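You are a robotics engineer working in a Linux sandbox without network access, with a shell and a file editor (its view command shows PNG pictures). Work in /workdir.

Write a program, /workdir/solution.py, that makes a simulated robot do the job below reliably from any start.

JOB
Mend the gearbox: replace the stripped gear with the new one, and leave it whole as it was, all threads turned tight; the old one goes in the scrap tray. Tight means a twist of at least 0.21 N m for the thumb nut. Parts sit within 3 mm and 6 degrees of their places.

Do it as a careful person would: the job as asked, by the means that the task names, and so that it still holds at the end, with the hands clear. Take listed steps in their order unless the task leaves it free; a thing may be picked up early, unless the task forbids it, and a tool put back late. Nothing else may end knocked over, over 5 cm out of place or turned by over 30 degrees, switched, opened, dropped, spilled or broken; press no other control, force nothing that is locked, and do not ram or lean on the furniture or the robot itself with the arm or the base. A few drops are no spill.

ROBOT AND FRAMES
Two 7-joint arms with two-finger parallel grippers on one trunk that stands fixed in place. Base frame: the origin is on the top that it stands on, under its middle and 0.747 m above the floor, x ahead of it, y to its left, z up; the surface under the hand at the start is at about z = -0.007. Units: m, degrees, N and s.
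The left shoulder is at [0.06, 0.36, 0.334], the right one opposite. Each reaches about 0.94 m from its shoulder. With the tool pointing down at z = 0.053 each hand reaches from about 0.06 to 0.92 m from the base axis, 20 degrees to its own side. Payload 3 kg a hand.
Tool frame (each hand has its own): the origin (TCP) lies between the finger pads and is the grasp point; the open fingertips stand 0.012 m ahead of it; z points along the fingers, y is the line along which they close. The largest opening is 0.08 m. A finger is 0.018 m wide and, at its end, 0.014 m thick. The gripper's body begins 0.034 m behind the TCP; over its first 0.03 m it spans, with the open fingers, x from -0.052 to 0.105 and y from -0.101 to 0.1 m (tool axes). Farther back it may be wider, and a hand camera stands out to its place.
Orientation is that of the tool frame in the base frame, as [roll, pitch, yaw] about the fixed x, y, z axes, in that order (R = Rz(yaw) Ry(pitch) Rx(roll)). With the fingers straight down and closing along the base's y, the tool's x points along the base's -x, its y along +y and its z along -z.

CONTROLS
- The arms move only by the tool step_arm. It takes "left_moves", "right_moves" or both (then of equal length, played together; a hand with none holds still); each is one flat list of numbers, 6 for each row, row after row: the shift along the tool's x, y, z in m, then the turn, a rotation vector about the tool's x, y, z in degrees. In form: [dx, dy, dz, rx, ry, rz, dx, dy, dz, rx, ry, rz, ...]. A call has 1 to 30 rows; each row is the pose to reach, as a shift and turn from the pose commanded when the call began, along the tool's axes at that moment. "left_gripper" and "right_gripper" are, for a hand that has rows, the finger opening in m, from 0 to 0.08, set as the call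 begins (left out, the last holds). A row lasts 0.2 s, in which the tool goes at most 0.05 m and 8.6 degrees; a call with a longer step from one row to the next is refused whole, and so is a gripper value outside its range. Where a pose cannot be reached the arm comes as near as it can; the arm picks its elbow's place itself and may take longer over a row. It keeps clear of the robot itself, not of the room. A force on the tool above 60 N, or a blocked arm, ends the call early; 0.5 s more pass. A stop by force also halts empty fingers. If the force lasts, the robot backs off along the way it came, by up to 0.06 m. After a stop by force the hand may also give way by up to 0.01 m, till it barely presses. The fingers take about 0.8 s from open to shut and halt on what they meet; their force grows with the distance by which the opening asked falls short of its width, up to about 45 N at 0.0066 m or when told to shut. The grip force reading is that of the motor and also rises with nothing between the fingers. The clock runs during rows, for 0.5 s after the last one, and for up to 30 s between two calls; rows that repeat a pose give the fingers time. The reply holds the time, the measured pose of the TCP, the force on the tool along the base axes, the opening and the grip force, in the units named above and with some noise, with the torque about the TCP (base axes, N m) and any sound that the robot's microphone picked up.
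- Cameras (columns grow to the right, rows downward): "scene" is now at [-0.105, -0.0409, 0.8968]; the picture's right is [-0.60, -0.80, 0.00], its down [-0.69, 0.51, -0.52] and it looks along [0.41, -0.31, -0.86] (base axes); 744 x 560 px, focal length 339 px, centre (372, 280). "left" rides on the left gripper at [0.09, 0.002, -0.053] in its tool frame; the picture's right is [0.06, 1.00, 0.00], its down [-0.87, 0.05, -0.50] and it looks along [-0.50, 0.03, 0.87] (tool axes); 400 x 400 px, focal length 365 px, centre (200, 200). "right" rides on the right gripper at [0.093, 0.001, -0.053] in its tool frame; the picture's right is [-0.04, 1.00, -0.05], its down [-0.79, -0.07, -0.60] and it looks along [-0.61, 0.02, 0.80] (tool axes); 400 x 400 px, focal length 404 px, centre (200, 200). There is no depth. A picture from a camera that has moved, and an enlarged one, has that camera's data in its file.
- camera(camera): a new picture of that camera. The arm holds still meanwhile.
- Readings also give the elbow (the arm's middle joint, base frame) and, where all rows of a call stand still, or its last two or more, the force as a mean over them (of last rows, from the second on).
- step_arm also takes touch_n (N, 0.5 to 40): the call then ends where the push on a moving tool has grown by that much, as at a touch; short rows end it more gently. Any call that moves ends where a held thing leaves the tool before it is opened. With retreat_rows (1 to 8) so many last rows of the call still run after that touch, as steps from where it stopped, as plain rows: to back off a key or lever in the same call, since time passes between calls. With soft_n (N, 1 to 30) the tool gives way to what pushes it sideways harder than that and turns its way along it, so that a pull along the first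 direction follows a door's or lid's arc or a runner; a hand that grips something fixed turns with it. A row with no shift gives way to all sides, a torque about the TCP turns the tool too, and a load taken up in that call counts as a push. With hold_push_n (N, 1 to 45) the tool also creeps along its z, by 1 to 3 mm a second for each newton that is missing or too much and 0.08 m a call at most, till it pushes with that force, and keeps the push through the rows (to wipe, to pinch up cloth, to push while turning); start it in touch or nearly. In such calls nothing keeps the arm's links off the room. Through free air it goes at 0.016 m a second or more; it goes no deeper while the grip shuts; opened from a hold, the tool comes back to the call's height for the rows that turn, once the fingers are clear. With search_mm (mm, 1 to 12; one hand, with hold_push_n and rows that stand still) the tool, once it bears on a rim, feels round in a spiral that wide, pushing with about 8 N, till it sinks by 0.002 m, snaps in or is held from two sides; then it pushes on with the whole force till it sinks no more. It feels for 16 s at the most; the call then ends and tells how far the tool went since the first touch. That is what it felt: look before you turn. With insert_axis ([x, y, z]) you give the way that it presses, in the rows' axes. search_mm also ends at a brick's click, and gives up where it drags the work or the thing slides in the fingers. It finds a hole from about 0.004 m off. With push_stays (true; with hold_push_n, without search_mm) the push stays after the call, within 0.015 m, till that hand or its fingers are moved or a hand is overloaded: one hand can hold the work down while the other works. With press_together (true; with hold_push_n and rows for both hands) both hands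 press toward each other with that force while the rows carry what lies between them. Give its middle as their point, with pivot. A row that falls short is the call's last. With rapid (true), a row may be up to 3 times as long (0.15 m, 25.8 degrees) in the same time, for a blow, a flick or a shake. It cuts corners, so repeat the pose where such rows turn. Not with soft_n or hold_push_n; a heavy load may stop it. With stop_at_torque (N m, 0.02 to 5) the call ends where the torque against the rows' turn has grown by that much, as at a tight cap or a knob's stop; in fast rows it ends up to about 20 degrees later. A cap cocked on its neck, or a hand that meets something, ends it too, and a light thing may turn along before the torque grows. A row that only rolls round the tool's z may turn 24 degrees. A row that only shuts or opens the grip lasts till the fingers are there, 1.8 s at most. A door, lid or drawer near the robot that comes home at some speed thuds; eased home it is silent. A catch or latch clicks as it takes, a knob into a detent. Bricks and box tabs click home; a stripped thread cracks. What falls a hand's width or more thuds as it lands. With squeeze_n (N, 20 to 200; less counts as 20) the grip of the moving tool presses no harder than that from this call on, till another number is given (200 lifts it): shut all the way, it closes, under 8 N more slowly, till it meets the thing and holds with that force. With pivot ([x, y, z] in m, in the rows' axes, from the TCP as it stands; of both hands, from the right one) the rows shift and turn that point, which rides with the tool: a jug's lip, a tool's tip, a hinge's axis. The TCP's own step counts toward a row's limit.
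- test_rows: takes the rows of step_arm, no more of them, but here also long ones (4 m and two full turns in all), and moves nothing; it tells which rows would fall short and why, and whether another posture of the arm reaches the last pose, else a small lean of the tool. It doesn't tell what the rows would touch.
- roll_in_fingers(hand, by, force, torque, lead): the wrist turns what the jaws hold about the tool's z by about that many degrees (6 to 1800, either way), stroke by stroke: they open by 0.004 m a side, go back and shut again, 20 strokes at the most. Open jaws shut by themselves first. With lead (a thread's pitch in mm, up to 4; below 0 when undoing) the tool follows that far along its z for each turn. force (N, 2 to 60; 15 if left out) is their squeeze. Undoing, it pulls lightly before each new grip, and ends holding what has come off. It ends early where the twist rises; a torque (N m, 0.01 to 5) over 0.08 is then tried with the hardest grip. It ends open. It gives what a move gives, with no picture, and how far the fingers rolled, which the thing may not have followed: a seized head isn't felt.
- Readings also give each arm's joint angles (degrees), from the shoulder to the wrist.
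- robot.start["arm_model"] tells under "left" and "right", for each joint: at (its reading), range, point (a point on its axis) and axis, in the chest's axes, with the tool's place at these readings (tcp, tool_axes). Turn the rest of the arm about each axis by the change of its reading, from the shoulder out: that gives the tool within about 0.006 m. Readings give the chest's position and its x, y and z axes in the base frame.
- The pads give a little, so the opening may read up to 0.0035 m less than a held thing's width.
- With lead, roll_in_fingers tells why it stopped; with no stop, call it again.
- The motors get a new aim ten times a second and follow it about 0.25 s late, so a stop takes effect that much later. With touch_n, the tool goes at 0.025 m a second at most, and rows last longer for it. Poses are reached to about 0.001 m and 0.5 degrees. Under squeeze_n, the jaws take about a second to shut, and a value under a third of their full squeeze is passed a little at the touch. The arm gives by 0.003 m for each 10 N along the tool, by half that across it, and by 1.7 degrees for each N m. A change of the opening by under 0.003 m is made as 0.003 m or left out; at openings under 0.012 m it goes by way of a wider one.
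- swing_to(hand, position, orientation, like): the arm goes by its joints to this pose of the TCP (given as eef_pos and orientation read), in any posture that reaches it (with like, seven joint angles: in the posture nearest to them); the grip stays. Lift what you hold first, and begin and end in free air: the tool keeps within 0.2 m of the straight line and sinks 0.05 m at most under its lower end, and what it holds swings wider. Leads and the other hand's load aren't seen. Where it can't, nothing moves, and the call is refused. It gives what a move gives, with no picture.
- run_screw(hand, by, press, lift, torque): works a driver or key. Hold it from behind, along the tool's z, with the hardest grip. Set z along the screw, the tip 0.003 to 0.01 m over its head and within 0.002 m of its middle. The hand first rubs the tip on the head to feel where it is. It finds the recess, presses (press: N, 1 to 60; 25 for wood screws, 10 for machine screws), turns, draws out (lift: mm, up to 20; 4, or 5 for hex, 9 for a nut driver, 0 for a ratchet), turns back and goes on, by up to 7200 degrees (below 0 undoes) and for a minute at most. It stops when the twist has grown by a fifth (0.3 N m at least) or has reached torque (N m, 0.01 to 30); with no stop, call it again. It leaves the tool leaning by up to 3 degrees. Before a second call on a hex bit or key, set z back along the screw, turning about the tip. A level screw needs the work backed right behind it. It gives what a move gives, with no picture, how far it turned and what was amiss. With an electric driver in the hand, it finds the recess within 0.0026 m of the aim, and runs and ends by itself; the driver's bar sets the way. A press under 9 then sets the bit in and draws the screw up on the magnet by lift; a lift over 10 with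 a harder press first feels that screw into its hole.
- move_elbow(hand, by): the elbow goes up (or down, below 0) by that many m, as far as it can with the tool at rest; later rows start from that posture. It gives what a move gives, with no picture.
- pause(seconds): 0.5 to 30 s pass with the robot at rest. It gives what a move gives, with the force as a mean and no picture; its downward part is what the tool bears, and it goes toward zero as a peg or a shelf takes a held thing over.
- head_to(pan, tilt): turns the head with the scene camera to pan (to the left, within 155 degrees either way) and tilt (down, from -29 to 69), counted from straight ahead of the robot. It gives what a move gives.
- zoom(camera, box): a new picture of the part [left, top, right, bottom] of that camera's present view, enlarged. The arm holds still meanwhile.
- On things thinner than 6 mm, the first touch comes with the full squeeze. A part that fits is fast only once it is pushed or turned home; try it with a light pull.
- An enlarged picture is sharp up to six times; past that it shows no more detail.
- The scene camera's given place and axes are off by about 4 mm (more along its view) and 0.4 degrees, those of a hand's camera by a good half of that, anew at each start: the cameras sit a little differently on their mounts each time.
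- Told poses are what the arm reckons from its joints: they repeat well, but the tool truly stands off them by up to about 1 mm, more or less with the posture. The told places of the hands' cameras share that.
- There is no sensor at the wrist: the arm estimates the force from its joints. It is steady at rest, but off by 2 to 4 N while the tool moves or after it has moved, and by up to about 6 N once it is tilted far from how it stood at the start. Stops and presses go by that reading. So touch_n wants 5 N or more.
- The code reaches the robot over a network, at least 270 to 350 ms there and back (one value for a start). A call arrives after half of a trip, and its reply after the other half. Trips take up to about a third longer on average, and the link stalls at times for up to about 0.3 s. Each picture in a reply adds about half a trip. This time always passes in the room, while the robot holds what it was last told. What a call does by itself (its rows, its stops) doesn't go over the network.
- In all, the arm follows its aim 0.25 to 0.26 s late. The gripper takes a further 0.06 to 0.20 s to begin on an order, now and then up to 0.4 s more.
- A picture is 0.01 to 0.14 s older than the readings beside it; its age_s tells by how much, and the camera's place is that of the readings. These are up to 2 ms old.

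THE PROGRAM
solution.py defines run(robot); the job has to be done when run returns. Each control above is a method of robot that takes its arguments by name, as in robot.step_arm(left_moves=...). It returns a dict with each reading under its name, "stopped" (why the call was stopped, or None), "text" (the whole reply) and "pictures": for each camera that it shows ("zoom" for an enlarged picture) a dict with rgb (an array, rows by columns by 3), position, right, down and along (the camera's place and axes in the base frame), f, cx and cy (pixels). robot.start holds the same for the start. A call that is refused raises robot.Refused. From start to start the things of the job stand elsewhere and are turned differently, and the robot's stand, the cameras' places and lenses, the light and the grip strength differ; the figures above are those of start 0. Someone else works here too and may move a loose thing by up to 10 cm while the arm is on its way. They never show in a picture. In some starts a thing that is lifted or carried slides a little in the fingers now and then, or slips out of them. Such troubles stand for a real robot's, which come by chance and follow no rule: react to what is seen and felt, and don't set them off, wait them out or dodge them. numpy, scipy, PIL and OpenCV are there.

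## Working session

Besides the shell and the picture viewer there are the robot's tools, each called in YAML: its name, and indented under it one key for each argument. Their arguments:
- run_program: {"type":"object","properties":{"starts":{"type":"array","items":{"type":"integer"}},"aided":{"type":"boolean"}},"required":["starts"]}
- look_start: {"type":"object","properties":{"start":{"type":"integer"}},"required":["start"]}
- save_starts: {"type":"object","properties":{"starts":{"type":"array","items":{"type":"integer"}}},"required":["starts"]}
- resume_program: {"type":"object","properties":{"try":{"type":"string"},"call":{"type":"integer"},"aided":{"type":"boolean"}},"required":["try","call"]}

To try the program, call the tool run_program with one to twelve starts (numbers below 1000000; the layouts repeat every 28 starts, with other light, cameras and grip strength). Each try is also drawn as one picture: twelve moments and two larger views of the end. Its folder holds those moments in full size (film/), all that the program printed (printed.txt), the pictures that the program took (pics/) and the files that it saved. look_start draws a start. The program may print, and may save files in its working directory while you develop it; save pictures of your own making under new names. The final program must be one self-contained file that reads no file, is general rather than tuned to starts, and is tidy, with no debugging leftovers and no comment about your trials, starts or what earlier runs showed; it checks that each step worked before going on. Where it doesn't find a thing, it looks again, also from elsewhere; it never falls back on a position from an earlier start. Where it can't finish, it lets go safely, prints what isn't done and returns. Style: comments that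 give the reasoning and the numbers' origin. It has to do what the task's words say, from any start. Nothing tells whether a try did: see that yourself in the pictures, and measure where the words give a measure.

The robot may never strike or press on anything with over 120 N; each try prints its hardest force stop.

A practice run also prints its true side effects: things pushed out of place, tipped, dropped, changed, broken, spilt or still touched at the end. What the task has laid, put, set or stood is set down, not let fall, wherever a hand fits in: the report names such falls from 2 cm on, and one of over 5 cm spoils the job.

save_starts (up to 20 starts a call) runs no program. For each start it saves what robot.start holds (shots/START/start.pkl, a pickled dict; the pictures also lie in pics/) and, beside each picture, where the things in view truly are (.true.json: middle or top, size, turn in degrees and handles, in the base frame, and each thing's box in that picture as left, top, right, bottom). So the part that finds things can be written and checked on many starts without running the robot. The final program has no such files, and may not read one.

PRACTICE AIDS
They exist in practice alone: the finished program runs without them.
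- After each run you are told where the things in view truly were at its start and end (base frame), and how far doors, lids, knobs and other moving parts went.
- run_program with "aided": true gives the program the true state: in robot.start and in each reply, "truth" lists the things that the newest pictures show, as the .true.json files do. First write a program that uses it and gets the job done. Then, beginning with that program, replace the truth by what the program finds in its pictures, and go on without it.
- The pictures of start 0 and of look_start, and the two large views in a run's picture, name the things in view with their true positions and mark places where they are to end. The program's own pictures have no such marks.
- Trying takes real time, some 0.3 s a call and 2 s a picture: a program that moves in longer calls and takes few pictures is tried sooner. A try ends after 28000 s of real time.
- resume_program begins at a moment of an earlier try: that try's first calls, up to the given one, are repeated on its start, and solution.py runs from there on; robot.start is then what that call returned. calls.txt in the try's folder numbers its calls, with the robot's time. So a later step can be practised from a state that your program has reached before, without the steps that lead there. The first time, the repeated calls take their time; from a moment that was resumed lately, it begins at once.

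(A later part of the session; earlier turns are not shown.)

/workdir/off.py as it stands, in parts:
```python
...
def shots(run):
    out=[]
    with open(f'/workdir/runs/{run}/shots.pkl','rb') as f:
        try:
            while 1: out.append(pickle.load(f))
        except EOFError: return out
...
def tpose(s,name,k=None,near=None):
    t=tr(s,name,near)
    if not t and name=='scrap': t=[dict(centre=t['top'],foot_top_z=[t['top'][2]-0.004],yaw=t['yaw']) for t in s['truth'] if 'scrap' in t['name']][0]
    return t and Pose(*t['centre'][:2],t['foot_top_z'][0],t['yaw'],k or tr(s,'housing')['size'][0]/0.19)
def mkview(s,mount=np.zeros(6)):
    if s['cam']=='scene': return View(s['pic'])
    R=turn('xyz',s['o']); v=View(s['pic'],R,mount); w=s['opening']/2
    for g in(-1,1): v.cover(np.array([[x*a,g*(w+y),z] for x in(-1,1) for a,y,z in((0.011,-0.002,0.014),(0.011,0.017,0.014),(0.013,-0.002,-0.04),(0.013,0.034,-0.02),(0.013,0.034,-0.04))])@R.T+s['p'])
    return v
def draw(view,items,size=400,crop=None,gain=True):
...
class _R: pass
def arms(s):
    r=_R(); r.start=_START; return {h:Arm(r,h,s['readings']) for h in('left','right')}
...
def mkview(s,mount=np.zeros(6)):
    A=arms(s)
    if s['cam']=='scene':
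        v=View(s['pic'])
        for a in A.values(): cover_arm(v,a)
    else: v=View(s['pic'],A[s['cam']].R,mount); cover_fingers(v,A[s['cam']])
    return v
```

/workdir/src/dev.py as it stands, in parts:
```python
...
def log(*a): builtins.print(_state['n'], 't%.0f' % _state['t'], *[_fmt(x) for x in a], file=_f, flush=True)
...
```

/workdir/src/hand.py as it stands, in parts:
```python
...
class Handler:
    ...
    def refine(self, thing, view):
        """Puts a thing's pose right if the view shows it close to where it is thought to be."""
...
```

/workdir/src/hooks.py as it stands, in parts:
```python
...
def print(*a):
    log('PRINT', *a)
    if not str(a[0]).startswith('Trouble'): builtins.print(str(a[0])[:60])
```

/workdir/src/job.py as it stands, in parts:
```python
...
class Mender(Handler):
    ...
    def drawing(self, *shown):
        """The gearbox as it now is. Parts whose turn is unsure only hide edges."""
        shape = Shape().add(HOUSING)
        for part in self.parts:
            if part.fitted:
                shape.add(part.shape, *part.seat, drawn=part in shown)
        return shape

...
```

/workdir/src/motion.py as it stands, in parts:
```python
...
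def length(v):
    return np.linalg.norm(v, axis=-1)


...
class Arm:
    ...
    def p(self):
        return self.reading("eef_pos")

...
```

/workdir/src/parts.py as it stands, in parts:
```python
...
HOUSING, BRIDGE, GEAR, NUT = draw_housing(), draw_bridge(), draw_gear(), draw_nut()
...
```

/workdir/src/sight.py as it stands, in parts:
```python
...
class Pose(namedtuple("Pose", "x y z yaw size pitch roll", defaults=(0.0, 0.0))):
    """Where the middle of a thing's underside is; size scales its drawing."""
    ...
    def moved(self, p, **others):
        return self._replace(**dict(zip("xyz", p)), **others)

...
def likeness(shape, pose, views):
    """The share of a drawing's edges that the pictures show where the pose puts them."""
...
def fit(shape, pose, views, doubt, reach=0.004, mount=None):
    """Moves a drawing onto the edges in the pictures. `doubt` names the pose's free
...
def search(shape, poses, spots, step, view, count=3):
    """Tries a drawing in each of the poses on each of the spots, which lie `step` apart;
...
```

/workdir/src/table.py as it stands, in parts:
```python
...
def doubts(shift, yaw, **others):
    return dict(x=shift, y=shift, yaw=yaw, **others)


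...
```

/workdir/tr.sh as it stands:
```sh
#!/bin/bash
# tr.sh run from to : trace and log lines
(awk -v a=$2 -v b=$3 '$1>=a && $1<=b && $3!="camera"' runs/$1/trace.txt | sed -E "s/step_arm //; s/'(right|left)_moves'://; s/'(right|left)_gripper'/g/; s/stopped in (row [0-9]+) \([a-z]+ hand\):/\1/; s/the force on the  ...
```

```bash
cd /workdir && sed -n 1,25p wt.py; cat > pr.py <<'EOF'
import re,glob,numpy as np,sys
def parse(f):
    out=[]
    for l in open(f):
        w=l.split(' ')
        if w[2]!='step_arm': out.append(None); continue
        try:
            k=eval(w[3]); side='left' if 'left_moves' in k else 'right'
            out.append(dict(n=int(w[0]),k=k,side=side,mv=k[side+'_moves'][1],p=np.array(eval(w[4])),o=np.array(eval(w[5])),F=np.array(eval(w[6])),M=np.array(eval(w[7])),w=float(w[8]),g=float(w[9]),q=eval(w[10]),stop='stopped' in l))
        except Exception as e: out.append(None)
    return out
if __name__=='__main__':
  for d in sorted(glob.glob('runs/%s*'%sys.argv[1])):
    T=parse(d+'/trace.txt'); G={}
    for i,c in enumerate(T[:-2]):
        if c and 'stop_at_torque' in c['k'] and not c['stop'] and np.linalg.norm(c['mv'][:3])>.003 and T[i+2] and T[i+2]['w']>.033:
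            e=T[i+2]; sh=np.array([.06,.36 if c['side']=='left' else -.36]); u=c['p'][:2]-sh; r=np.linalg.norm(u); u/=r; v=np.array([-u[1],u[0]])
            dp=1000*(c['p']-e['p']); F=c['F']-e['F']; dep=1000*np.linalg.norm(c['mv'][:3])
            if abs(dp[2])<1.3 and F[2]>5: G.setdefault((round(r/2,2)*2,round(c['o'][1]/10)*10),[]).append([dep,dp[:2]@u,dp[:2]@v,F[:2]@u,F[:2]@v,F[2],c['g'],c['q'][2]])
    for k,a in G.items():
        if len(a)>2: a=np.array(a); m=a.mean(0); print(d[9:],k,len(a),np.round(m,1),'ratio %.2f %.2f  N/mm %.1f'%((m[1]-.17*m[3])/m[0],(m[2]-.17*m[4])/m[0],m[5]/m[0]))
EOF
python3 pr.py 028 | sort -k2
```

```text
import sys,glob,re,ast,numpy as np
def parse(l):
    m=re.match(r"(\d+) (\S+) (\w+) (\{.*?\}) (\S+) (\S+) (\S+) (\S+) (\S+) (\S+) (\S+) (.*)",l)
    if not m or m[3]!='step_arm': return None
    k=ast.literal_eval(m[4]); mv=[v for a,v in k.items() if 'moves' in a][0]
    return dict(n=int(m[1]),k=k,rows=mv[0],last=mv[1],p=eval(m[5]),o=eval(m[6]),F=eval(m[7]),T=eval(m[8]),op=float(m[9]),g=float(m[10]),x=m[12])
if __name__=='__main__':
  for d in sorted(glob.glob('runs/%s*'%sys.argv[1])):
    L=[x for x in map(parse,open(d+'/trace.txt')) if x]
    o=[]
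    for a,b in zip(L,L[1:]):
        if a['rows']in(3,4) and abs(np.linalg.norm(a['last'][:3])-.006)<.0008 and a['last'][2]<0 and a['g']>10 and len(a['k'])==1: o.append('%.0f/%.0f,%.1f'%(-a['F'][2],-b['F'][2],np.hypot(*b['F'][:2])))
    tw=[float(l.split()[3]) for l in open(d+'/log.txt') if ' twist ' in l]
    print(d[5:],'grip',np.median([x['g'] for x in L if x['g']>10]),'tw',np.round(np.mean(tw[-6:]),2) if tw else '',*o[:6])
start90 (np.float64(0.14), -50) 8 [11.8  0.8 -0.2 -5.  -0.2 34.5 43.1 -1.9] ratio 0.14 -0.02  N/mm 2.9
start85 (np.float64(0.16), -50) 8 [12.9  0.5 -0.  -7.1 -3.1 37.2 41.   0.3] ratio 0.13 0.04  N/mm 2.9
start92 (np.float64(0.26), -20) 7 [12.3  1.5  0.3 -8.5  0.9 30.2 67.  -5.2] ratio 0.24 0.02  N/mm 2.4
start85 (np.float64(0.3), -10) 15 [12.2  0.2  0.4 -6.  -1.  27.6 41.  -2.9] ratio 0.10 0.04  N/mm 2.3
start83 (np.float64(0.3), -10) 3 [12.8  3.1  0.3 -4.5 -0.7 30.6 35.1 -7.2] ratio 0.30 0.03  N/mm 2.4
start83 (np.float64(0.32), -10) 7 [12.9  3.7 -0.3 -3.7  1.2 33.4 34.9  5.5] ratio 0.33 -0.04  N/mm 2.6
start84 (np.float64(0.32), 0) 22 [  9.8   0.4  -0.1 -10.   -3.2  25.7  32.9  -2.9] ratio 0.21 0.05  N/mm 2.6
start85 (np.float64(0.32), 0) 4 [ 9.9  0.1  0.  -8.8 -1.6 27.5 41.1 -1. ] ratio 0.16 0.03  N/mm 2.8
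start92 (np.float64(0.32), 0) 5 [ 9.6  0.1  0.1 -8.1  0.4 28.5 67.  -1.5] ratio 0.16 0.01  N/mm 3.0
start87 (np.float64(0.32), 0) 6 [ 9.6  0.  -0.  -9.9 -1.2 28.4 59.   7.1] ratio 0.18 0.02  N/mm 3.0
start91 (np.float64(0.34), 0) 14 [  9.7  -0.    0.  -12.5   0.8  32.   41.9 -17.3] ratio 0.22 -0.01  N/mm 3.3
start83 (np.float64(0.34), 0) 16 [ 10.3   2.1   0.   -5.3   0.2  30.4  35.  -14.1] ratio 0.29 0.00  N/mm 2.9
start85 (np.float64(0.34), 0) 24 [ 10.9   0.2  -0.  -11.4  -1.   31.6  41.   11.2] ratio 0.20 0.01  N/mm 2.9
start92 (np.float64(0.34), 0) 32 [10.3  0.6  0.1 -7.9 -0.1 25.9 67.1 -9.4] ratio 0.19 0.01  N/mm 2.5
start90 (np.float64(0.34), 0) 38 [  9.7   0.1  -0.  -14.    0.6  35.1  42.9  21.7] ratio 0.26 -0.01  N/mm 3.6
start84 (np.float64(0.34), 0) 57 [11.   0.5 -0.1 -9.7 -2.8 23.6 33.  -1.2] ratio 0.20 0.04  N/mm 2.1
start83 (np.float64(0.36), 0) 14 [ 9.6  2.2  0.  -3.6  0.8 24.  35.1 -0.9] ratio 0.29 -0.01  N/mm 2.5
start91 (np.float64(0.36), 0) 16 [  9.8   0.1   0.  -10.   -0.   28.7  41.9  -6. ] ratio 0.18 0.00  N/mm 2.9
start85 (np.float64(0.36), 0) 6 [10.2  0.1  0.2 -9.  -1.6 27.7 41.1 -0.3] ratio 0.16 0.04  N/mm 2.7
start90 (np.float64(0.38), 0) 21 [ 10.8   0.   -0.2 -12.2  -1.7  31.8  43.   16.3] ratio 0.20 0.01  N/mm 2.9
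start83 (np.float64(0.38), 0) 6 [12.4  3.1 -0.  -3.6 -0.2 31.2 35.1  8.7] ratio 0.30 -0.00  N/mm 2.5
start82 (np.float64(0.38), 0) 9 [  9.6  -0.1   0.  -10.4   0.1  27.4  42.9 -11.8] ratio 0.18 0.00  N/mm 2.9
start85 (np.float64(0.42), 0) 12 [  9.7  -0.   -0.1 -10.5  -1.2  25.4  41.1 -11.1] ratio 0.18 0.01  N/mm 2.6
start87 (np.float64(0.48), 0) 26 [10.8  1.1  0.1 -8.8 -0.  26.5 59.  -5.4] ratio 0.24 0.01  N/mm 2.5
start87 (np.float64(0.5), 0) 22 [12.1  1.7  0.1 -8.  -0.1 27.5 59.1  4.1] ratio 0.26 0.01  N/mm 2.3
start87 (np.float64(0.52), 0) 9 [12.   1.7  0.1 -7.7 -0.1 25.9 59.1 -3.9] ratio 0.25 0.01  N/mm 2.2
start88 (np.float64(0.54), 0) 19 [  9.6  -0.1  -0.4 -10.4  -2.3  22.5  67.   -8.1] ratio 0.18 -0.00  N/mm 2.3
start88 (np.float64(0.66), 0) 21 [  9.8   0.1  -0.2 -10.   -0.9  19.5  67.   -2.9] ratio 0.19 -0.00  N/mm 2.0
```

```bash
cd /workdir && ./tr.sh 028_start34 194 206 30 | cut -c1-250; echo; ./tr.sh 028_start89 215 224 30 | cut -c1-200; grep -E 'choose_arm|measure_box|walk|work_place' runs/028_start89/log.txt runs/028_start82/log.txt | cut -c1-220
```

```text
194 422.2 {(10,[0,0,-.0009,0,0,-179.9982]),g:.0} [.2772,.0401,.0882] [179.9,.2,150.8] [-.8,-.2,-2] [.05,-.12,.1] .0264 21.7 [71,5.6,-14,158.3,4.3,16.2,23.6]
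195 425.4 {(10,[0,0,0,0,0,179.9982]),g:.038} [.2767,.0396,.088] [-179.9,-.1,-29.7] [-.1,-.9,-.7] [.22,.05,.22] .0384 .2 [50.6,5.5,4.9,158.3,-2.1,16.2,-152.2]
196 429.3 {(10,[0,0,-.0009,0,0,-179.9982]),g:.0} [.2776,.0397,.0886] [-179.9,.1,150.6] [-.1,.4,-.3] [.01,0,.26] .0264 21.9 [71,5.6,-14.1,158.3,5,16.2,22.8]
197 430.6 {(2,[-0,-0,-.0024,0,0,0])} [.277,.0404,.0905] [-179.2,.1,150.6] [.6,.6,-9.9] [-.28,.31,.23] .0264 21.9 [70.7,5,-13.7,158.6,6.5,16.2,21.3]
197 t431 comes_up True 1.9 [0.6,0.6,-9.9]
198 t431 take_hold  see_hold 0.06 thumb nut err[0.9 -0.7 4.9] yaw-7.5 lean0/1
199 432.6 {(3,[-0,-0,-.0081,0,0,0]),'touch_n':10} [.2778,.0397,.1021] [-179.4,.1,150.6] [-.6,-.8,-9.7] [-.14,.15,.2] .0268 22.1 [71,2.7,-14.7,158.7,3.6,18.4,23.6]
200 t433 follow_slide  see_hold [2.9,-0.6,4.8] thumb nut err[-0.7 0.8 2.7] yaw-8.5 lean4/4
201 435.4 {(15,[-.2137,-.069,.0605,-.0353,.0613,-6.6428])} [.3163,-.0062,.0927] [179,.2,152.2] [-.4,0,-1.1] [.26,0,.3] .0264 21.8 [75.1,12.1,-18.4,147.1,7.5,21.9,22.3] ['row 7 the force on the tool passed its limit at 60 N (the readings are from afte
202 437.1 swing_to {'hand':'left','position':[.316,-.006,.093],'like':[56.354,11.318,-1.313,147.201,-2.088,21.67,29.205],'orientation':[179,.2,152.2]} [.3163,-.0058,.0924] [179,.2,152.3] [-.9,-.8,-6.6] [.09,-.03,.3] .0262 21.6 [56.8,11.4,-1.7,147.3,-
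202 t437 PRINT Trouble in taking the second nut off: the left arm was stopped in row 7 (left hand): the force on the tool passed its limit at 60 N (the readings are from 
203 t437 follow_slide  see_hold [2.9,-0.7,6.7] thumb nut err[-1.1 0.4 1.1] yaw-8.8 lean2/0
204 440.0 {(10,[-.1558,-.053,.051,1.0147,.1136,9.8488])} [.3834,-.0809,.0839] [-179.1,1.2,146.4] [-1.1,-1.9,-5] [.42,.16,.35] .0266 22.0 [52.3,23.6,1.3,128.8,-.2,26.2,20] ['row 8 the force on the tool passed its limit at 74 N (the readings are from a
205 t440 follow_slide  see_hold [4.1,-2.8,1.8] thumb nut err[-1.9 -1.8 -1.6] yaw-8.3 lean12/0
206 442.1 {(7,[-.0622,-.0102,.0485,1.487,-11.6441,19.0241])} [.388,-.0868,.0837] [-178.6,1.8,146.4] [-.7,-.9,-1.2] [.2,.16,.12] .0264 22.1 [51.8,24.4,1.8,127.6,0,25.8,19.8] ['row 3 the force on the tool passed its limit at 74 N (the readings are from

215 450.9 {(9,[-.0001,.0001,-.0323,0,0,0]),'touch_n':10} [.3826,-.3614,.1102] [179.8,.2,-99.2] [-.7,.1,.1] [.02,.03,0] .0262 22.9 [3.1,-7.7,-3.8,170,-.8,17.8,-80.6]
216 t451 follow_slide  see_hold [-0,0,0] bridge err[-0.4 -0.3 0.1] yaw-0.3 lean0/0
217 455.6 {(17,[-.2214,.1096,.0712,.0935,.1063,-7.4137])} [.3096,-.1247,.0398] [-180,-.2,-91.8] [.5,-2.9,.9] [.45,.18,-.16] .0262 22.6 [31.4,12.8,6.5,163.3,-21,4.4,-29.5]
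218 457.0 swing_to {'hand':'right','position':[.31,-.125,.04],'like':[43.333,12.383,-.312,164.083,-1.322,3.623,-43.835],'orientation':[180,-.1,-91.786]} [.31,-.1245,.04] [-180,-.2,-91.8] [-1.3,-1.2,-1
219 461.1 {(17,[.0001,-.0002,.0366,0,0,0]),'touch_n':6} [.3102,-.1247,.0071] [180,.1,-91.7] [-1.1,-1.5,1.5] [.06,.14,.1] .0262 23.5 [42.5,20.6,-.5,161.7,-4.9,-2.4,-41.3] ["row 16 TOUCH]
220 462.3 {(1,[0,0,0,0,0,0]),g:.038} [.3102,-.1248,.0071] [180,.1,-91.7] [-1,-1.5,1.6] [.04,.14,.09] .0382 .1 [42.5,20.6,-.5,161.7,-4.9,-2.4,-41.3]
221 463.7 {(3,[-.0001,-0,-.04,0,0,0])} [.3097,-.1256,.0476] [-179.9,.1,-91.7] [-1.5,-.1,-1.5] [-.15,-.01,0] .0382 .2 [39.8,10.5,2.2,164.5,-4.5,4.9,-41.9]
221 t464 set_down True [0.31,-0.125,0.0079] 0 0
222 469.7 {(24,[.1918,-.0831,-.1365,.1324,.092,163.5421]),g:.08} [.3875,-.3189,.1843] [180,.4,104.7] [-2.2,.2,-.6] [.12,-.17,-.05] .0799 .0 [10.4,-23,-3.8,167.7,-3.3,35.3,84.9]
223 t470 refine True 0.58 gearbox err[-0.3 -0.3 0.3] yaw-0.4 lean0/0
223 t470 PRINT Trouble in putting the stripped gear in the tray: there is no room to take the stripped gear
224 471.3 {(1,[0,0,0,0,0,0]),g:.08} [.3875,-.3187,.1842] [180,.4,104.8] [-2.2,.2,-.6] [.1,-.19,-.07] .0799 .0 [10.4,-23,-3.8,167.7,-3.3,35.3,84.8]
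runs/028_start89/log.txt:21 t41 work_place right 0 [0.015,0,0,0]
runs/028_start89/log.txt:23 t43 choose_arm right 2 gearbox err[0.1 -1.3 2.0] yaw-0.6 lean0/0 new gear err[1.1 -1.0 2.0] yaw-0.5 lean0/0 tray [0.4224,-0.6517,-0.005,70.6] lean0
runs/028_start89/log.txt:53 t92 measure_box gearbox err[-0.7 -0.2 0.1] yaw-0.4 lean0/0 1.033 [0.196,0.093,0.097] [0.0042,0.001,-0.0034,0.2219,-0.1097,-0.0277] [0,0]
runs/028_start89/log.txt:58 t114 work_place right 0 [0.015,0,0,0]
runs/028_start89/log.txt:70 t137 walk 0.0138
runs/028_start89/log.txt:99 t183 measure_box gearbox err[-0.1 0.5 0.3] yaw0.2 lean0/0 1.0324 [0.196,0.093,0.097] [0.0041,0.0012,-0.0035,0.2151,-0.1006,-0.0045] [0,0]
runs/028_start89/log.txt:315 t635 measure_box gearbox err[-0.3 -0.0 0.3] yaw-0.4 lean0/0 1.0318 [0.196,0.093,0.097] [0.004,0.0011,-0.0039,0.2122,-0.029,0.002] [0.0093,0.0081]
runs/028_start89/log.txt:426 t856 walk 0.0028
runs/028_start82/log.txt:22 t52 work_place right 0 [0,0,0,20]
runs/028_start82/log.txt:24 t54 choose_arm right 2 gearbox err[-13.0 -4.6 5.0] yaw-0.4 lean0/0 new gear err[-11.5 -2.8 5.0] yaw-0.5 lean0/0 tray [0.2363,-0.546,-0.005,8] lean0
runs/028_start82/log.txt:52 t112 choose_arm right 2 gearbox err[-7.4 5.1 10.5] yaw-0.4 lean0/0 new gear err[-11.5 -2.8 5.0] yaw-0.5 lean0/0 tray [0.2363,-0.546,-0.005,8] lean0
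runs/028_start82/log.txt:83 t174 choose_arm right 2 gearbox err[-7.8 2.4 9.4] yaw-0.3 lean0/0 new gear err[-11.5 -2.8 5.0] yaw-0.5 lean0/0 tray [0.2363,-0.546,-0.005,8] lean0
runs/028_start82/log.txt:115 t239 choose_arm right 2 gearbox err[-7.9 2.4 9.5] yaw-0.3 lean0/0 new gear err[-11.5 -2.8 5.0] yaw-0.5 lean0/0 tray [0.2363,-0.546,-0.005,8] lean0
runs/028_start82/log.txt:144 t289 measure_box gearbox err[-0.3 0.1 0.2] yaw-0.0 lean0/0 0.9703 [0.184,0.087,0.091] [-0.0068,0.0011,0.0072,0.0183,-0.0675,-0.243] [0,0]
runs/028_start82/log.txt:617 t1238 measure_box gearbox err[1.0 -0.0 0.1] yaw-0.4 lean0/0 0.9696 [0.184,0.087,0.091] [-0.0067,0.0009,0.0075,-0.0957,-0.1389,-0.1114] [0,0.0087]
runs/028_start82/log.txt:717 t1437 walk 0.0023
```

View /workdir/runs/028_start34/film.png

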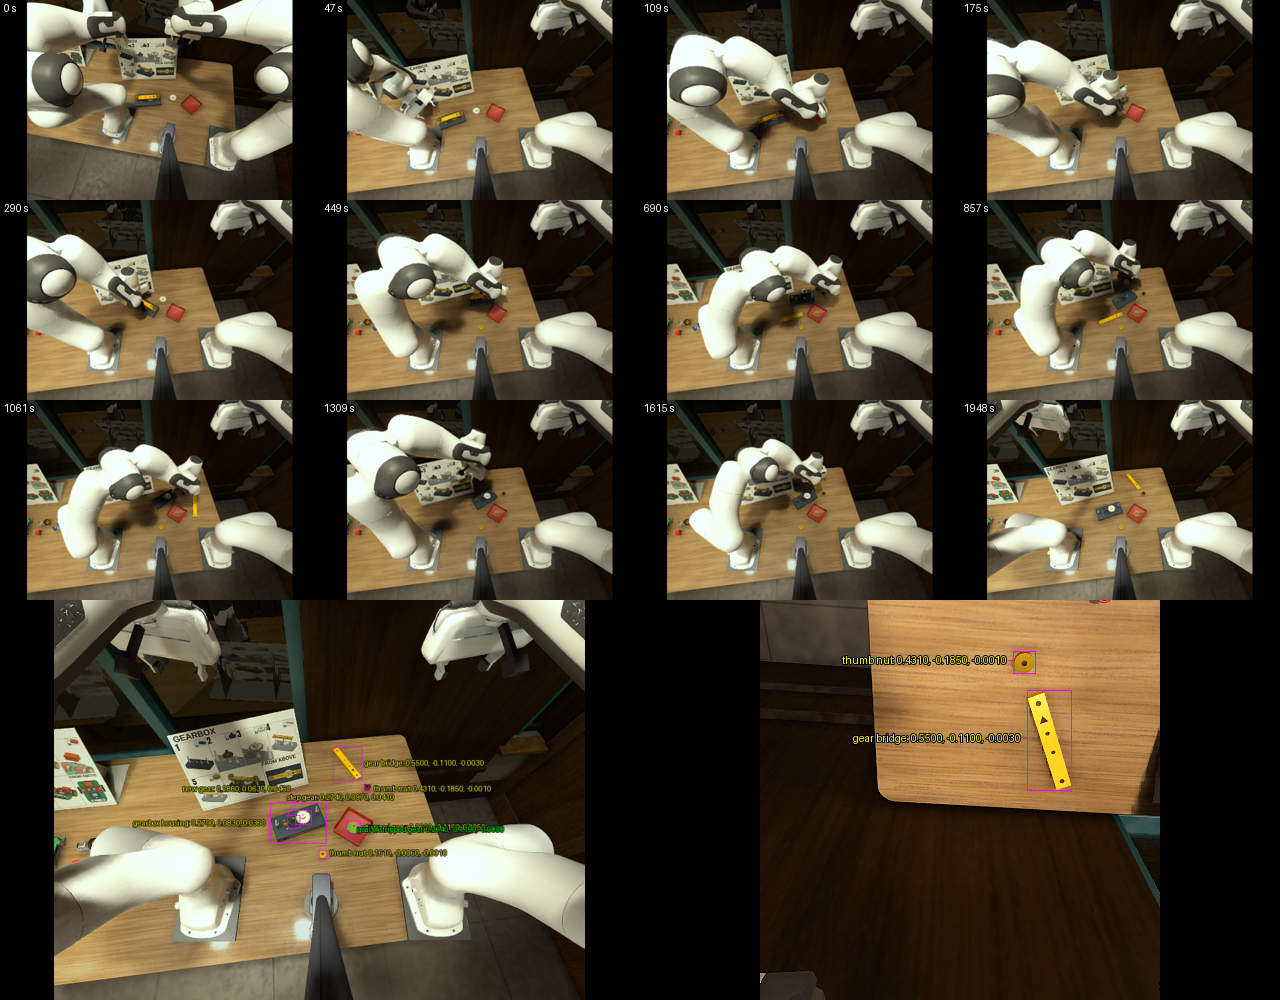

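```bash
cd /workdir && cat > cu.py <<'EOF'
from pr import *
rows=[]
for d in sorted(glob.glob('runs/0[12]*')):
    try: L=open(d+'/log.txt').read().split('\n'); T=parse(d+'/trace.txt')
    except: continue
    for l in L:
        if ' comes_up ' in l:
            n=int(l.split()[0]); c=T[n-1]; b=T[n-2]
            if not c or not b: continue
            o=[x for x in T[max(n-8,0):n-2] if x and x['w']>.033]
            un=b['mv'][5]<0
            rows.append((d[5:],n,un,l.split()[3]=='True',1000*(c['p'][2]-b['p'][2]),c['F'][2],c['F'][2]-(o[-1]['F'][2] if o else 0),b['F'][2]))
for un in (1,0):
  for t in (1,0):
    a=np.array([r[4:] for r in rows if r[2]==un and r[3]==t])
    if len(a): print(un,t,len(a)); print(np.round(np.percentile(a,[0,1,10,50,90,99,100],axis=0).T,1))
print([(r[0],r[1],round(r[4],1),r[5],r[7]) for r in rows if r[3] and (r[5]<-3.5 or r[4]<2.3)][:20])
print([(r[0],r[1],round(r[4],1),r[5],r[7]) for r in rows if not r[3] and (r[5]>-5 or r[4]>1.3)][:20])
EOF
python3 cu.py | sed 's/np.float64//g'; grep -h ' measure_box' runs/0[12]*/log.txt | grep -oE '\] \[[-0-9.,e]+\] \[' | tr -d '[] ' | python3 -c "
import sys,numpy as np
a=np.array([[float(x) for x in l.split(',')] for l in sys.stdin if l.count(',')==5]); a=a[np.unique(np.round(a[:,:3]*600),axis=0,return_index=True)[1]]
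R=np.array([[-.55,0,.835],[0,1,0],[.835,0,.55]]); b=1000*a[:,:3]@R.T; print(len(b),b.std(0),b.min(0),b.max(0),a[:,3:].std(0))"
```

```text
1 1 90
[[ 1.9  2.   2.2  2.7  3.3  3.5  3.7]
 [-9.9 -4.9 -2.6 -1.2  0.   3.2  3.5]
 [-9.2 -4.9 -2.4 -1.   0.2  1.2  1.6]
 [-2.8 -2.4 -1.2  0.   2.6  4.6  6. ]]
1 0 564
[[ -0.4  -0.2   0.    0.1   0.9   1.5   1.7]
 [-13.7 -12.9 -10.5  -8.3  -6.1  -3.8  -0.6]
 [-13.2 -11.7 -10.4  -8.2  -5.9  -3.1  -1.4]
 [ -5.3  -3.8  -1.6   0.    2.1   5.2  26.5]]
0 0 75
[[ -0.2  -0.1   0.    0.1   0.7   1.1   1.2]
 [-16.8 -14.2 -11.1  -8.6  -5.1   0.9   2.6]
 [-16.8 -14.2 -11.1  -8.6  -5.1   0.9   2.6]
 [-13.1  -8.9   1.    3.1   6.6  11.5  13.6]]
[('018_start12', 154, (2.1), (-2.9), (-0.1)), ('018_start18', 150, (2.0), (-1.3), (-0.5)), ('018_start26', 122, (3.4), (-4.3), (-2.8)), ('019_start4', 124, (2.0), (-0.1), (0.5)), ('019_start66', 179, (2.2), (0.3), (-1.0)), ('019_start69', 176, (2.3), (-3.3), (-1.8)), ('019_start71', 163, (2.3), (-0.4), (0.9)), ('019_start73', 149, (2.1), (-0.1), (1.9)), ('025_start81', 176, (2.3), (-1.3), (1.2)), ('025_start86', 135, (2.2), (-1.4), (0.8)), ('028_start34', 197, (1.9), (-9.9), (-0.3)), ('028_start87', 202, (2.3), (-1.7), (-0.8)), ('028_start88', 87, (2.2), (-2.1), (-0.2)), ('028_start91', 202, (2.0), (-1.5), (0.1)), ('028_start92', 231, (2.3), (-1.7), (-0.8)), ('028_start93', 92, (2.0), (-0.9), (0.3))]
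[('016_start11', 106, (1.4), (-7.3), (-1.1)), ('016_start9', 56, (0.0), (-4.5), (4.1)), ('016_start9', 59, (0.0), (-4.9), (3.9)), ('016_start9', 62, (0.0), (-4.7), (3.3)), ('016_start9', 97, (0.3), (-3.9), (4.8)), ('016_start9', 100, (0.0), (-4.6), (3.0)), ('016_start9', 103, (0.1), (-3.2), (5.2)), ('016_start9', 205, (0.0), (-3.8), (8.3)), ('016_start9', 272, (0.0), (-2.8), (8.3)), ('018_start11', 59, (1.4), (-8.5), (1.5)), ('018_start11', 77, (0.7), (-4.2), (2.5)), ('018_start11', 112, (1.4), (-6.4), (-1.1)), ('018_start11', 118, (1.6), (-7.2), (-1.2)), ('018_start11', 124, (1.4), (-7.2), (-1.3)), ('018_start11', 127, (1.2), (-4.1), (0.2)), ('018_start11', 130, (1.4), (-4.7), (0.0)), ('018_start11', 133, (1.6), (-5.1), (0.3)), ('018_start11', 136, (1.4), (-5.4), (-0.3)), ('018_start25', 447, (0.0), (0.3), (10.3)), ('018_start26', 68, (1.4), (-8.7), (-1.0))]
44 [3.49731203 1.55854748 1.37698016] [-7.271 -2.5   -2.271] [9.752 3.5   3.106] [0.12602818 0.0976282  0.12773438]
```

```bash
cd /workdir && cat state.py; sed -n '/^class View/,/^def search/p' src/sight.py
```

```text
from off import *
from off import _R,_START
def state(r,n,side='right'):
    S=[s for s in shots(r) if s['n']<=n]; rb=_R(); rb.start=_START; M=Mender(rb); T=M.table
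    M.arm=[a for a in M.arms if a.side==side][0]
    V=[mkview(s) for s in S if s['n']<22 or 'measure_box' in str(s['tag'])]; T.find_top(V[0]); T.find_leaflets(V[0])
    for v in V: T.cover_leaflets(v); T.note(v)
    for th,nm in((M.box,'housing'),(M.new_gear,'new gear'),(M.tray,'scrap')):
        th.pose=tpose(S[6],nm,1.0 if nm=='scrap' else None); T.bare|=T.patch(th.hull(),0.025); th.pose=tpose(S[-1],nm,1.0 if nm=='scrap' else None)
    T.z=M.box.pose.z; M.arm.readings.update(S[-1]['readings']); M.arm.resync(1.0)
    return M,S
def hmap(M,*ign):
    h=M.heights(*ign)-M.table.z; im=cv2.applyColorMap(np.uint8(np.clip(np.sqrt(np.maximum(h,0)/0.3),0,1)*255),cv2.COLORMAP_JET); im[~M.table.top]//=2
    return cv2.resize(im[::-1,::-1][30:200,110:380],None,fx=2.4,fy=2.4,interpolation=0)
class View:
    """A picture and its camera. `mount` corrects the told place and axes of a hand
    camera, in the axes `tool` of its hand."""

    def __init__(self, picture, tool=np.eye(3), mount=np.zeros(6)):
        self.told_eye = np.array(picture["position"])
        self.told_axes = np.array([picture[name] for name in ("right", "down", "along")])
        self.f, self.middle = picture["f"], np.array([picture["cx"], picture["cy"]]) - 0.5
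        self.tool = tool
        self.remount(mount)
        self.rgb = cv2.GaussianBlur(np.float32(picture["rgb"]), (0, 0), 0.8)
        self.open = np.zeros(self.rgb.shape[:2], np.float32)
        self.open[3:-3, 3:-3] = 1
        # Slopes count against the brightness around them, so that shade doesn't matter;
        # the 25 grey levels keep the grain down in the dark.
        around = cv2.GaussianBlur(self.rgb, (0, 0), 4) + 25
        self.slopes = [cv2.Sobel(self.rgb, -1, *way) / 8 / around for way in ((1, 0), (0, 1))]

    def remount(self, mount):
        self.eye = self.told_eye + self.tool @ mount[:3]
        self.axes = self.told_axes @ Rotation.from_rotvec(self.tool @ mount[3:], degrees=True).as_matrix().T

    def pixels(self, points):
        local = (points - self.eye) @ self.axes.T
        return self.middle + self.f * local[..., :2] / np.maximum(local[..., 2:], 0.01)

    def zoom(self, point):
        """Pixels to the metre at this point."""
        return self.f / max((point - self.eye) @ self.axes[2], 0.02)

    def cover(self, corners):
        """Strikes out the part of the picture behind these points' hull."""
        cv2.fillConvexPoly(self.open, cv2.convexHull(np.int32(self.pixels(corners))), 0)

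    def shows(self, points):
        return sample(self.open, self.pixels(points)) > 0.5

    def grain(self, blur):
        """Cosine and sine of twice the edges' direction, fading where there is no edge."""
        gx, gy = self.slopes
        xx, yy, xy = [cv2.GaussianBlur((a * b).sum(axis=2), (0, 0), blur) for a, b in ((gx, gx), (gy, gy), (gx, gy))]
        return np.dstack([xx - yy, 2 * xy]) * (self.open / (xx + yy + FAINT ** 2 / max(blur, 1)))[..., None]


FAINT = 0.05  # a slope per pixel between that of wood grain and that of a real edge


def sample(image, pixels):
    flat = np.float32(pixels).reshape(-1, 2)
    block = np.resize(flat, (len(flat) // 1024 + 1, 1024, 2))  # remap takes no long rows
    values = cv2.remap(image, block, None, cv2.INTER_LINEAR)
    return values.reshape(-1, *image.shape[2:])[:len(flat)].reshape(pixels.shape[:-1] + image.shape[2:])


def outline(shape, pose, view):
    """The edges that face a view: their points in the drawing, pixels and normals there."""
    points, ways = shape.in_sight(pose, view.eye)
    pixels = view.pixels(pose.to_base(points))
    along = view.pixels(pose.to_base(points + 1e-4 * ways)) - pixels
    return points, pixels, along[:, ::-1] * [1, -1] / (length(along)[:, None] + 1e-12)


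def nearest_edges(view, pixels, normals, reach):
    """How far along each normal the likeliest edge lies, and how clear it is (0 to 1)."""
    steps = np.arange(-np.ceil(reach) - 1, np.ceil(reach) + 2)
    line = pixels[:, None] + steps[:, None] * normals[:, None]
    gx, gy = [sample(slope, line) for slope in view.slopes]
    nx, ny = normals.T[:, :, None, None]
    across, along = length(gx * nx + gy * ny), length(gx * ny - gy * nx)
    before, here, after = across[:, :-2], across[:, 1:-1], across[:, 2:]
    clear = here ** 2 / (here ** 2 + 3 * along[:, 1:-1] ** 2 + FAINT ** 2) * ((here >= before) & (here > after))
    best = np.arange(len(pixels)), np.argmax(clear * np.exp(-(steps[1:-1] / reach) ** 2), axis=1)
    bend = np.minimum(before[best] - 2 * here[best] + after[best], -1e-9)
    return steps[1:-1][best[1]] + np.clip((before[best] - after[best]) / bend / 2, -0.5, 0.5), clear[best]


def match(shape, pose, view, reach):
    points, pixels, normals = outline(shape, pose, view)
    shown = sample(view.open, pixels) > 0.5
    reach = np.clip(reach * view.zoom(pose.p), 1.5, 25)
    offsets, clear = nearest_edges(view, pixels[shown], normals[shown], reach)
    return points[shown], pixels[shown], normals[shown], offsets, clear, reach


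def likeness(shape, pose, views):
    """The share of a drawing's edges that the pictures show where the pose puts them."""
    found, wanted = 0.0, 1e-9
    for view in views:
        *_, offsets, clear, reach = match(shape, pose, view, 0.001)
        found += np.sum(clear * np.exp(-(offsets / reach / 0.7) ** 2))
        wanted += len(clear)
    return found / max(wanted, 0.4 * len(shape.in_sight(pose, views[-1].eye)[0]))


def fit(shape, pose, views, doubt, reach=0.004, mount=None):
    """Moves a drawing onto the edges in the pictures. `doubt` names the pose's free
    numbers and how far off each may be. A camera's `mount` is fitted along, in place."""
    spread = np.r_[list(doubt.values()), [] if mount is None else [0.004] * 3 + [0.25] * 3]
    prior = np.r_[[getattr(pose, name) for name in doubt], np.zeros(len(spread) - len(doubt))]
    x = np.r_[np.zeros(len(doubt)), [] if mount is None else mount] / spread

    def adopt(x):
        values = prior + x * spread
        if mount is not None:
            mount[:] = values[len(doubt):]
            for view in views:
                view.remount(mount)
        return pose._replace(**dict(zip(doubt, values)))

    def shifts(x, matches):
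        now = adopt(x)
        return np.concatenate([np.sum((view.pixels(now.to_base(points)) - pixels) * normals, axis=1)
                               for view, (points, pixels, normals, *_) in zip(views, matches)])

    for reach in np.r_[np.geomspace(reach, 0.001, 6), 0.001]:
        matches = [match(shape, adopt(x), view, reach) for view in views]
        offsets, clear = [np.concatenate([m[i] for m in matches]) for i in (3, 4)]
        scatter = np.concatenate([np.full(len(m[0]), m[5] / 2.5) for m in matches])
        J = np.transpose([shifts(x + 0.01 * e, matches) / 0.01 for e in np.eye(len(x))])
        step = np.zeros(len(x))
        for _ in range(4):
            # Points along one edge err together, so ten of them count as one.
            weights = 0.1 * clear / (1 + ((offsets - J @ step) / scatter) ** 2) ** 1.5
            step = np.linalg.solve(J.T * weights @ J + np.eye(len(x)), J.T @ (weights * offsets) - x)
        x += step
    return adopt(x)


def search(shape, poses, spots, step, view, count=3):
```

```bash
cd /workdir && cat off.py; sed -n '/^def search/,$p' src/sight.py; head -8 runs/028_start82/log.txt | cut -c1-200; grep -E 'refine|confirm' runs/028_start82/log.txt | head -5 | cut -c1-150
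```

```text
# offline helpers
import pickle,glob,sys,time
for f in ['hdr.py','src/motion.py','src/sight.py','src/parts.py','src/table.py','src/hand.py','src/job.py']:
    try: exec(compile(open('/workdir/'+f).read(),f,'exec'))
    except FileNotFoundError: pass
from mont import mont
np.set_printoptions(precision=4,suppress=True,linewidth=200)
def shots(run):
    out=[]
    with open(f'/workdir/runs/{run}/shots.pkl','rb') as f:
        try:
            while 1: out.append(pickle.load(f))
        except EOFError: return out
def tr(s,name,near=None):
    c=[t for t in s['truth'] if name in t['name'] and 'centre' in t and 'size' in t]
    if not c: return None
    return c[0] if near is None else min(c,key=lambda t:length(np.array(t['centre'][:2])-near[:2]))
def tpose(s,name,k=None,near=None):
    t=tr(s,name,near)
    if not t and name=='scrap': t=[dict(centre=t['top'],foot_top_z=[t['top'][2]-0.004],yaw=t['yaw']) for t in s['truth'] if 'scrap' in t['name']][0]
    return t and Pose(*t['centre'][:2],t['foot_top_z'][0],t['yaw'],k or tr(s,'housing')['size'][0]/0.19)
def mkview(s,mount=np.zeros(6)):
    if s['cam']=='scene': return View(s['pic'])
    R=turn('xyz',s['o']); v=View(s['pic'],R,mount); w=s['opening']/2
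    for g in(-1,1): v.cover(np.array([[x*a,g*(w+y),z] for x in(-1,1) for a,y,z in((0.011,-0.002,0.014),(0.011,0.017,0.014),(0.013,-0.002,-0.04),(0.013,0.034,-0.02),(0.013,0.034,-0.04))])@R.T+s['p'])
    return v
def draw(view,items,size=400,crop=None,gain=True):
    im=view.rgb; o=np.zeros(2); h=max(im.shape[:2])
    if crop is not None:
        px=outline(*items[0],view)[1]; px=px[sample(view.open,px)>.5] if (sample(view.open,px)>.5).any() else px; h=np.ptp(px,axis=0).max()*crop; o=(px.max(0)+px.min(0))/2-h/2
    z=size/h; im=cv2.warpAffine(im,np.array([[z,0,-o[0]*z],[0,z,-o[1]*z]]),(size,size if crop else int(im.shape[0]*z)),flags=cv2.INTER_CUBIC)
    im=np.uint8(np.clip(255*(np.clip(im,0,255)/np.percentile(im,99))**0.7 if gain else im,0,255))[...,::-1].copy()
    for sh,po in items:
        px=outline(sh,po,view)[1]
        for q in (px[sample(view.open,px)>.5]-o)*z: cv2.circle(im,tuple(int(v) for v in np.round(q)),1 if size>450 else 0,(255,255,0),-1)
    return im
RUNS=[r.split('/')[-1] for r in sorted(glob.glob('/workdir/runs/01[345]_*'))]
class _R: pass
def arms(s):
    r=_R(); r.start=_START; return {h:Arm(r,h,s['readings']) for h in('left','right')}
_START=pickle.load(open('/workdir/shots/24/start.pkl','rb'))
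def mkview(s,mount=np.zeros(6)):
    A=arms(s)
    if s['cam']=='scene':
        v=View(s['pic'])
        for a in A.values(): cover_arm(v,a)
    else: v=View(s['pic'],A[s['cam']].R,mount); cover_fingers(v,A[s['cam']])
    return v
def search(shape, poses, spots, step, view, count=3):
    """Tries a drawing in each of the poses on each of the spots, which lie `step` apart;
    gives the best few that are not on one another, each with its score."""
    spots = spots[view.shows(level(spots, poses[0].z))]
    if not len(spots):
        return []
    grain = view.grain(max(0.8, 0.5 * step * view.zoom(at(spots.mean(axis=0), poses[0].z))))
    scores = np.zeros((len(poses), len(spots)))
    # Over a patch a third of the camera's height wide, the same edges face the camera.
    patches = np.unique(np.round(spots / (view.eye[2] - poses[0].z) * 3), axis=0, return_inverse=True)[1].ravel()
    for patch in range(patches.max() + 1):
        here = spots[patches == patch]
        for i, pose in enumerate(poses):
            pose = pose.moved(here.mean(axis=0))
            points, _, normals = outline(shape, pose, view)
            some = np.linspace(0, len(points) - 1, min(len(points), 90)).astype(int)
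            pixels = view.pixels(pose.to_base(points[some]) + level(here - pose.xy, 0)[:, None])
            wanted = unit(2 * bearing(normals[some].T))
            scores[i, patches == patch] = np.einsum("snk,nk->s", sample(grain, pixels), wanted) / len(some)
    found = []
    while len(found) < count and scores.max() > 0:
        i, j = np.unravel_index(scores.argmax(), scores.shape)
        found.append((scores[i, j], poses[i].moved(spots[j])))
        scores[:, length(spots - spots[j]) < 4 * step] = 0
    return found
22 t52 work_place right 0 [0,0,0,20]
24 t54 choose_arm right 2 gearbox err[-13.0 -4.6 5.0] yaw-0.4 lean0/0 new gear err[-11.5 -2.8 5.0] yaw-0.5 lean0/0 tray [0.2363,-0.546,-0.005,8] lean0
27 t60 refine True 0.61 gearbox err[-7.4 5.1 10.5] yaw-0.4 lean0/0
50 t98 PRINT Trouble in making room to work: the views of the gearbox don't agree
52 t112 choose_arm right 2 gearbox err[-7.4 5.1 10.5] yaw-0.4 lean0/0 new gear err[-11.5 -2.8 5.0] yaw-0.5 lean0/0 tray [0.2363,-0.546,-0.005,8] lean0
57 t122 refine True 0.68 gearbox err[-7.8 2.4 9.4] yaw-0.3 lean0/0
81 t161 PRINT Trouble in making room to work: the views of the gearbox don't agree
83 t174 choose_arm right 2 gearbox err[-7.8 2.4 9.4] yaw-0.3 lean0/0 new gear err[-11.5 -2.8 5.0] yaw-0.5 lean0/0 tray [0.2363,-0.546,-0.005,8] lean0
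27 t60 refine True 0.61 gearbox err[-7.4 5.1 10.5] yaw-0.4 lean0/0
57 t122 refine True 0.68 gearbox err[-7.8 2.4 9.4] yaw-0.3 lean0/0
88 t185 refine True 0.67 gearbox err[-7.9 2.4 9.5] yaw-0.3 lean0/0
120 t249 refine True 0.67 gearbox err[-7.7 2.6 9.6] yaw-0.3 lean0/0
147 t306 refine True 0.63 gearbox err[-0.1 -0.1 0.2] yaw-0.0 lean0/0
```

```bash
cd /workdir && cat > mb.py <<'EOF'
from off import *
from off import _R,_START
import re
from multiprocessing import Pool
def one(job):
    run,extra=job
    S=shots(run); L=open('runs/%s/log.txt'%run).read().split('\n')
    ns=[s['n'] for s in S if str(s['tag']).startswith('measure_box')]; n0=ns[0]
    end=min(int(l.split()[0]) for l in L if ' measure_box' in l or "don't agree" in l)
    true=np.array(eval([l for l in L if ' measure_box' in l][-1].split()[-2]))
    s0=[s for s in S if s['n']<n0][-1]; V=[s for s in S if n0<=s['n']<=end]
    rb=_R(); rb.start=_START; M=Mender(rb); A=arms(s0)[s0['cam']]; gaze=A.R.T@np.array(s0['pic']['along'])
    d=(extra*gaze+[0,.002,0]-true[:3]) if extra else np.zeros(3)
    def mk(s):
        s=dict(s,pic=dict(s['pic'],position=np.array(s['pic']['position'])-arms(s)[s['cam']].R@d)); return mkview(s)
    T=tpose(V[-1],'housing'); e=[float(x)/1000 for x in re.search(r'gearbox err\[(.*?)\]',[l for l in L if 'choose_arm' in l][0])[1].split()]
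    M.box.pose=T.moved(T.p+e)._replace(size=1.0)
    if not M.refine(M.box,mk(s0)):
        M.box.pose=T.moved(T.p-A.R@(d+true[:3]))._replace(size=1.0); M.refine(M.box,mk(s0))
    views=[mk(s) for s in V]; out=[]
    doubt,shape=doubts(0.005,3,z=0.004,size=0.04),M.drawing(M.bridge,*M.nuts)
    def tryall(starts):
        t=time.time(); fits=[]
        for pose,sh in starts:
            mount=np.r_[sh,0,0,0]
            for reach in(.008,.003): pose=fit(shape,pose,views,doubt,reach,mount)
            fits.append((likeness(shape,pose,views),pose,list(mount)))
        good=[length(f[1].p-T.p)<.002 for f in fits]; b=max(fits)
        return '%s %.2f %s'%('OK ' if length(b[1].p-T.p)<.002 else 'BAD',b[0],''.join('.x'[int(g)] for g in good))
    P=M.box.pose
    out.append(tryall([(P,.005*np.array(s)) for s in [np.zeros(3), *np.eye(3), *-np.eye(3), *product((-0.8, 0.8), repeat=3)]]))
    out.append(tryall([(P.moved(P.p+A.R@gaze*(a+b)),gaze*a) for b in(0,-.006,.006) for a in np.arange(-.012,.013,.004)]))
    return '%s %.3f %s %s'%(run,extra,np.round(1000*(P.p-T.p)),' | '.join(out))
if __name__=='__main__':
    runs=['028_start82','028_start34','025_start81','028_start88','028_start90','025_start70']
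    with Pool(2) as p:
        for o in p.imap(one,[(r,e) for r in runs for e in(0,-.011,.011)]): print(o,flush=True)
EOF
time OMP_NUM_THREADS=1 timeout 570 python3 mb.py
```

```text
028_start82 0.000 [-4.  2.  0.] OK  0.62 x.xxxxx.xxx..xx | OK  0.62 ...xxxx....xxx.xxxxxx
028_start82 -0.011 [  5.  -9. -16.] BAD 0.30 ............... | OK  0.62 xxx....xxxx...x......
028_start82 0.011 [-4.  1.  2.] OK  0.62 x.xxx.x..xx..xx | OK  0.62 ...xxxx....xxx.xxxxx.
028_start34 0.000 [-0. -0. -9.] OK  0.57 xxxxxxxxxxxxxxx | OK  0.57 xxxxxx.xxxxxxxxxxxx..
028_start34 -0.011 [ -1.  -2. -19.] OK  0.57 xx.x.xx....xxx. | OK  0.57 xxxx...xxxxx..xx.....
028_start34 0.011 [-1. -1.  2.] OK  0.57 xxxxxxxxxxxxxxx | OK  0.57 .xxxxxx..xxxxxxxxxxxx
025_start81 0.000 [ 0. -2. -1.] OK  0.66 xxxxxxxxxxxxxxx | OK  0.66 xxxxxxxxxxxxxxxxxxxxx
025_start81 -0.011 [  0.  -2. -16.] BAD 0.64 ............... | BAD 0.65 .....................
025_start81 0.011 [-1. -1.  5.] OK  0.65 xxxxxxx.xxxxxx. | OK  0.66 ...xxxx.....xx..xxxxx
028_start88 0.000 [ 2.  3. -7.] OK  0.58 xxxx.x.....xxxx | OK  0.58 xxxx...xxxxx..xxx....
028_start88 -0.011 [  6.   7. -17.] BAD 0.38 ............... | OK  0.58 xx.....xxx...........
028_start88 0.011 [ 2. -4.  1.] OK  0.58 x.xxxxx..xxx.x. | OK  0.58 ..xxxxx....xxx.xxxx..
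028_start90 0.000 [ 4.  0. -9.] OK  0.66 x.xxxxxxxxxx.x. | OK  0.66 xxxxxx.xxxxxxxxxxx...
028_start90 -0.011 [  0.  -3. -18.] OK  0.66 x.xxx.xxxxx..x. | OK  0.66 xxxx...xxxxx..xxx....
028_start90 0.011 [-2. -0.  3.] OK  0.66 xxxxxxxxxxxxxxx | OK  0.66 xxxxxxx.xxxxxxxxxxxxx
025_start70 0.000 [-4.  2. 12.] OK  0.66 .xxx.....xx..xx | OK  0.66 .....xx......x...xxxx
025_start70 -0.011 [ 2. -1. 10.] OK  0.66 xxxxxxxxxxxxxxx | OK  0.66 xxxxxxxxxxxxxxxxxxxxx
025_start70 0.011 [-5.  1. 17.] OK  0.66 ..x..........xx | OK  0.66 .....xx......x....xxx
real	3m50.279s
user	7m27.450s
sys	0m1.568s
```

```bash
cd /workdir && awk '$1>=495 && $1<=560' runs/028_start82/log.txt | cut -c1-130 | head -24; python3 - <<'EOF'
from off import *
S=shots('028_start82'); ims=[]
mt=np.array([-0.0068,0.0011,0.0072,0.0183,-0.0675,-0.243])
for s in [s for s in S if 510<=s['n']<=524]:
    v=mkview(s,mt); t=[t for t in s['truth'] if 'thumb nut' in t['name'] and t.get('tilt',0)>100][0]
    po=Pose(*t['centre'][:2],t['foot_top_z'][1],0,0.97)._replace(roll=180)
    print(s['n'],s['tag'],t['centre'],t['foot_top_z'],likeness(NUT,po,[v])); ims.append(draw(v,[(NUT,po)],300))
S=shots('028_start93')
for s in [s for s in S if 126<=s['n']<=129]: ims.append(draw(mkview(s),[],300))
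ims=ims[:6]+ims[-2:]
cv2.imwrite('v/a.png',np.vstack([np.hstack(ims[:4]),np.hstack(ims[4:8])]))
EOF
```

```text
498 t1019 take_hold  see_hold 0.76 thumb nut err[0.1 0.1 0.2] yaw-1.3 lean0/0
500 t1022 PRINT Trouble in putting the second nut on: the thumb nut slipped out of the fingers
504 t1028 refine True 0.69 gearbox err[1.4 -0.2 0.2] yaw-0.2 lean0/0
507 t1035 refine True 0.63 tray err[1.1 0.9 0.2] yaw0.5 lean0/0
509 t1037 refine True 0.75 stripped gear err[0.0 0.0 0.2] yaw0.1 lean0/0
512 t1042 refine False 0.1 thumb nut err[-1.6 43.3 0.2] yaw5.7 lean0/180
514 t1045 seek 0.5533 thumb nut err[-0.2 1.1 0.2] yaw5.5 lean0/180
516 t1052 seek 0.405 thumb nut err[-0.0 0.5 15.7] yaw-7.5 lean180/180
516 t1052 confirm True 0.5 thumb nut err[0.0 0.4 0.2] yaw3.0 lean0/180
518 t1055 refine False 0.28 thumb nut err[0.0 0.4 0.2] yaw3.0 lean0/180
520 t1058 refine True 0.36 thumb nut err[-1.6 1.6 0.2] yaw-4.8 lean0/180
522 t1060 refine False 0.3 thumb nut err[-1.6 1.6 0.2] yaw-4.8 lean0/180
524 t1063 refine False 0.32 thumb nut err[-1.6 1.6 0.2] yaw-4.8 lean0/180
526 t1066 seek 0.4206 thumb nut err[-0.0 1.5 0.2] yaw10.3 lean0/180
528 t1073 seek 0.4302 thumb nut err[0.2 0.3 15.7] yaw-2.4 lean180/180
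528 t1073 confirm True 0.4 thumb nut err[-1.2 1.3 0.2] yaw7.8 lean0/180
530 t1076 refine False 0.31 thumb nut err[-1.2 1.3 0.2] yaw7.8 lean0/180
530 t1076 PRINT Trouble in putting the second nut on: the thumb nut does not stay where it is seen
534 t1083 refine True 0.67 gearbox err[1.2 -0.3 0.2] yaw-0.3 lean0/0
537 t1090 refine True 0.62 tray err[1.3 1.1 0.2] yaw0.4 lean0/0
539 t1092 refine True 0.75 stripped gear err[0.0 0.2 0.2] yaw0.1 lean0/0
542 t1096 refine False 0.31 thumb nut err[-1.2 1.3 0.2] yaw7.8 lean0/180
544 t1100 seek 0.4509 thumb nut err[0.3 1.1 0.2] yaw7.3 lean0/180
546 t1107 seek 0.3989 thumb nut err[0.1 0.7 15.7] yaw4.7 lean180/180
512 find thumb nut [0.389, -0.493, -0.002] [-0.01, 0.006] 0.40049313705885686
514 find thumb nut [0.389, -0.493, -0.002] [-0.01, 0.006] 0.4271340385216185
516 confirm thumb nut [0.389, -0.493, -0.002] [-0.01, 0.006] 0.33352684384642445
518 None [0.389, -0.493, -0.002] [-0.01, 0.006] 0.3239831276102871
520 find thumb nut [0.389, -0.493, -0.002] [-0.01, 0.006] 0.3322470097500897
522 None [0.389, -0.493, -0.002] [-0.01, 0.006] 0.32366163396382175
524 find thumb nut [0.389, -0.493, -0.002] [-0.01, 0.006] 0.31559047376839094
```

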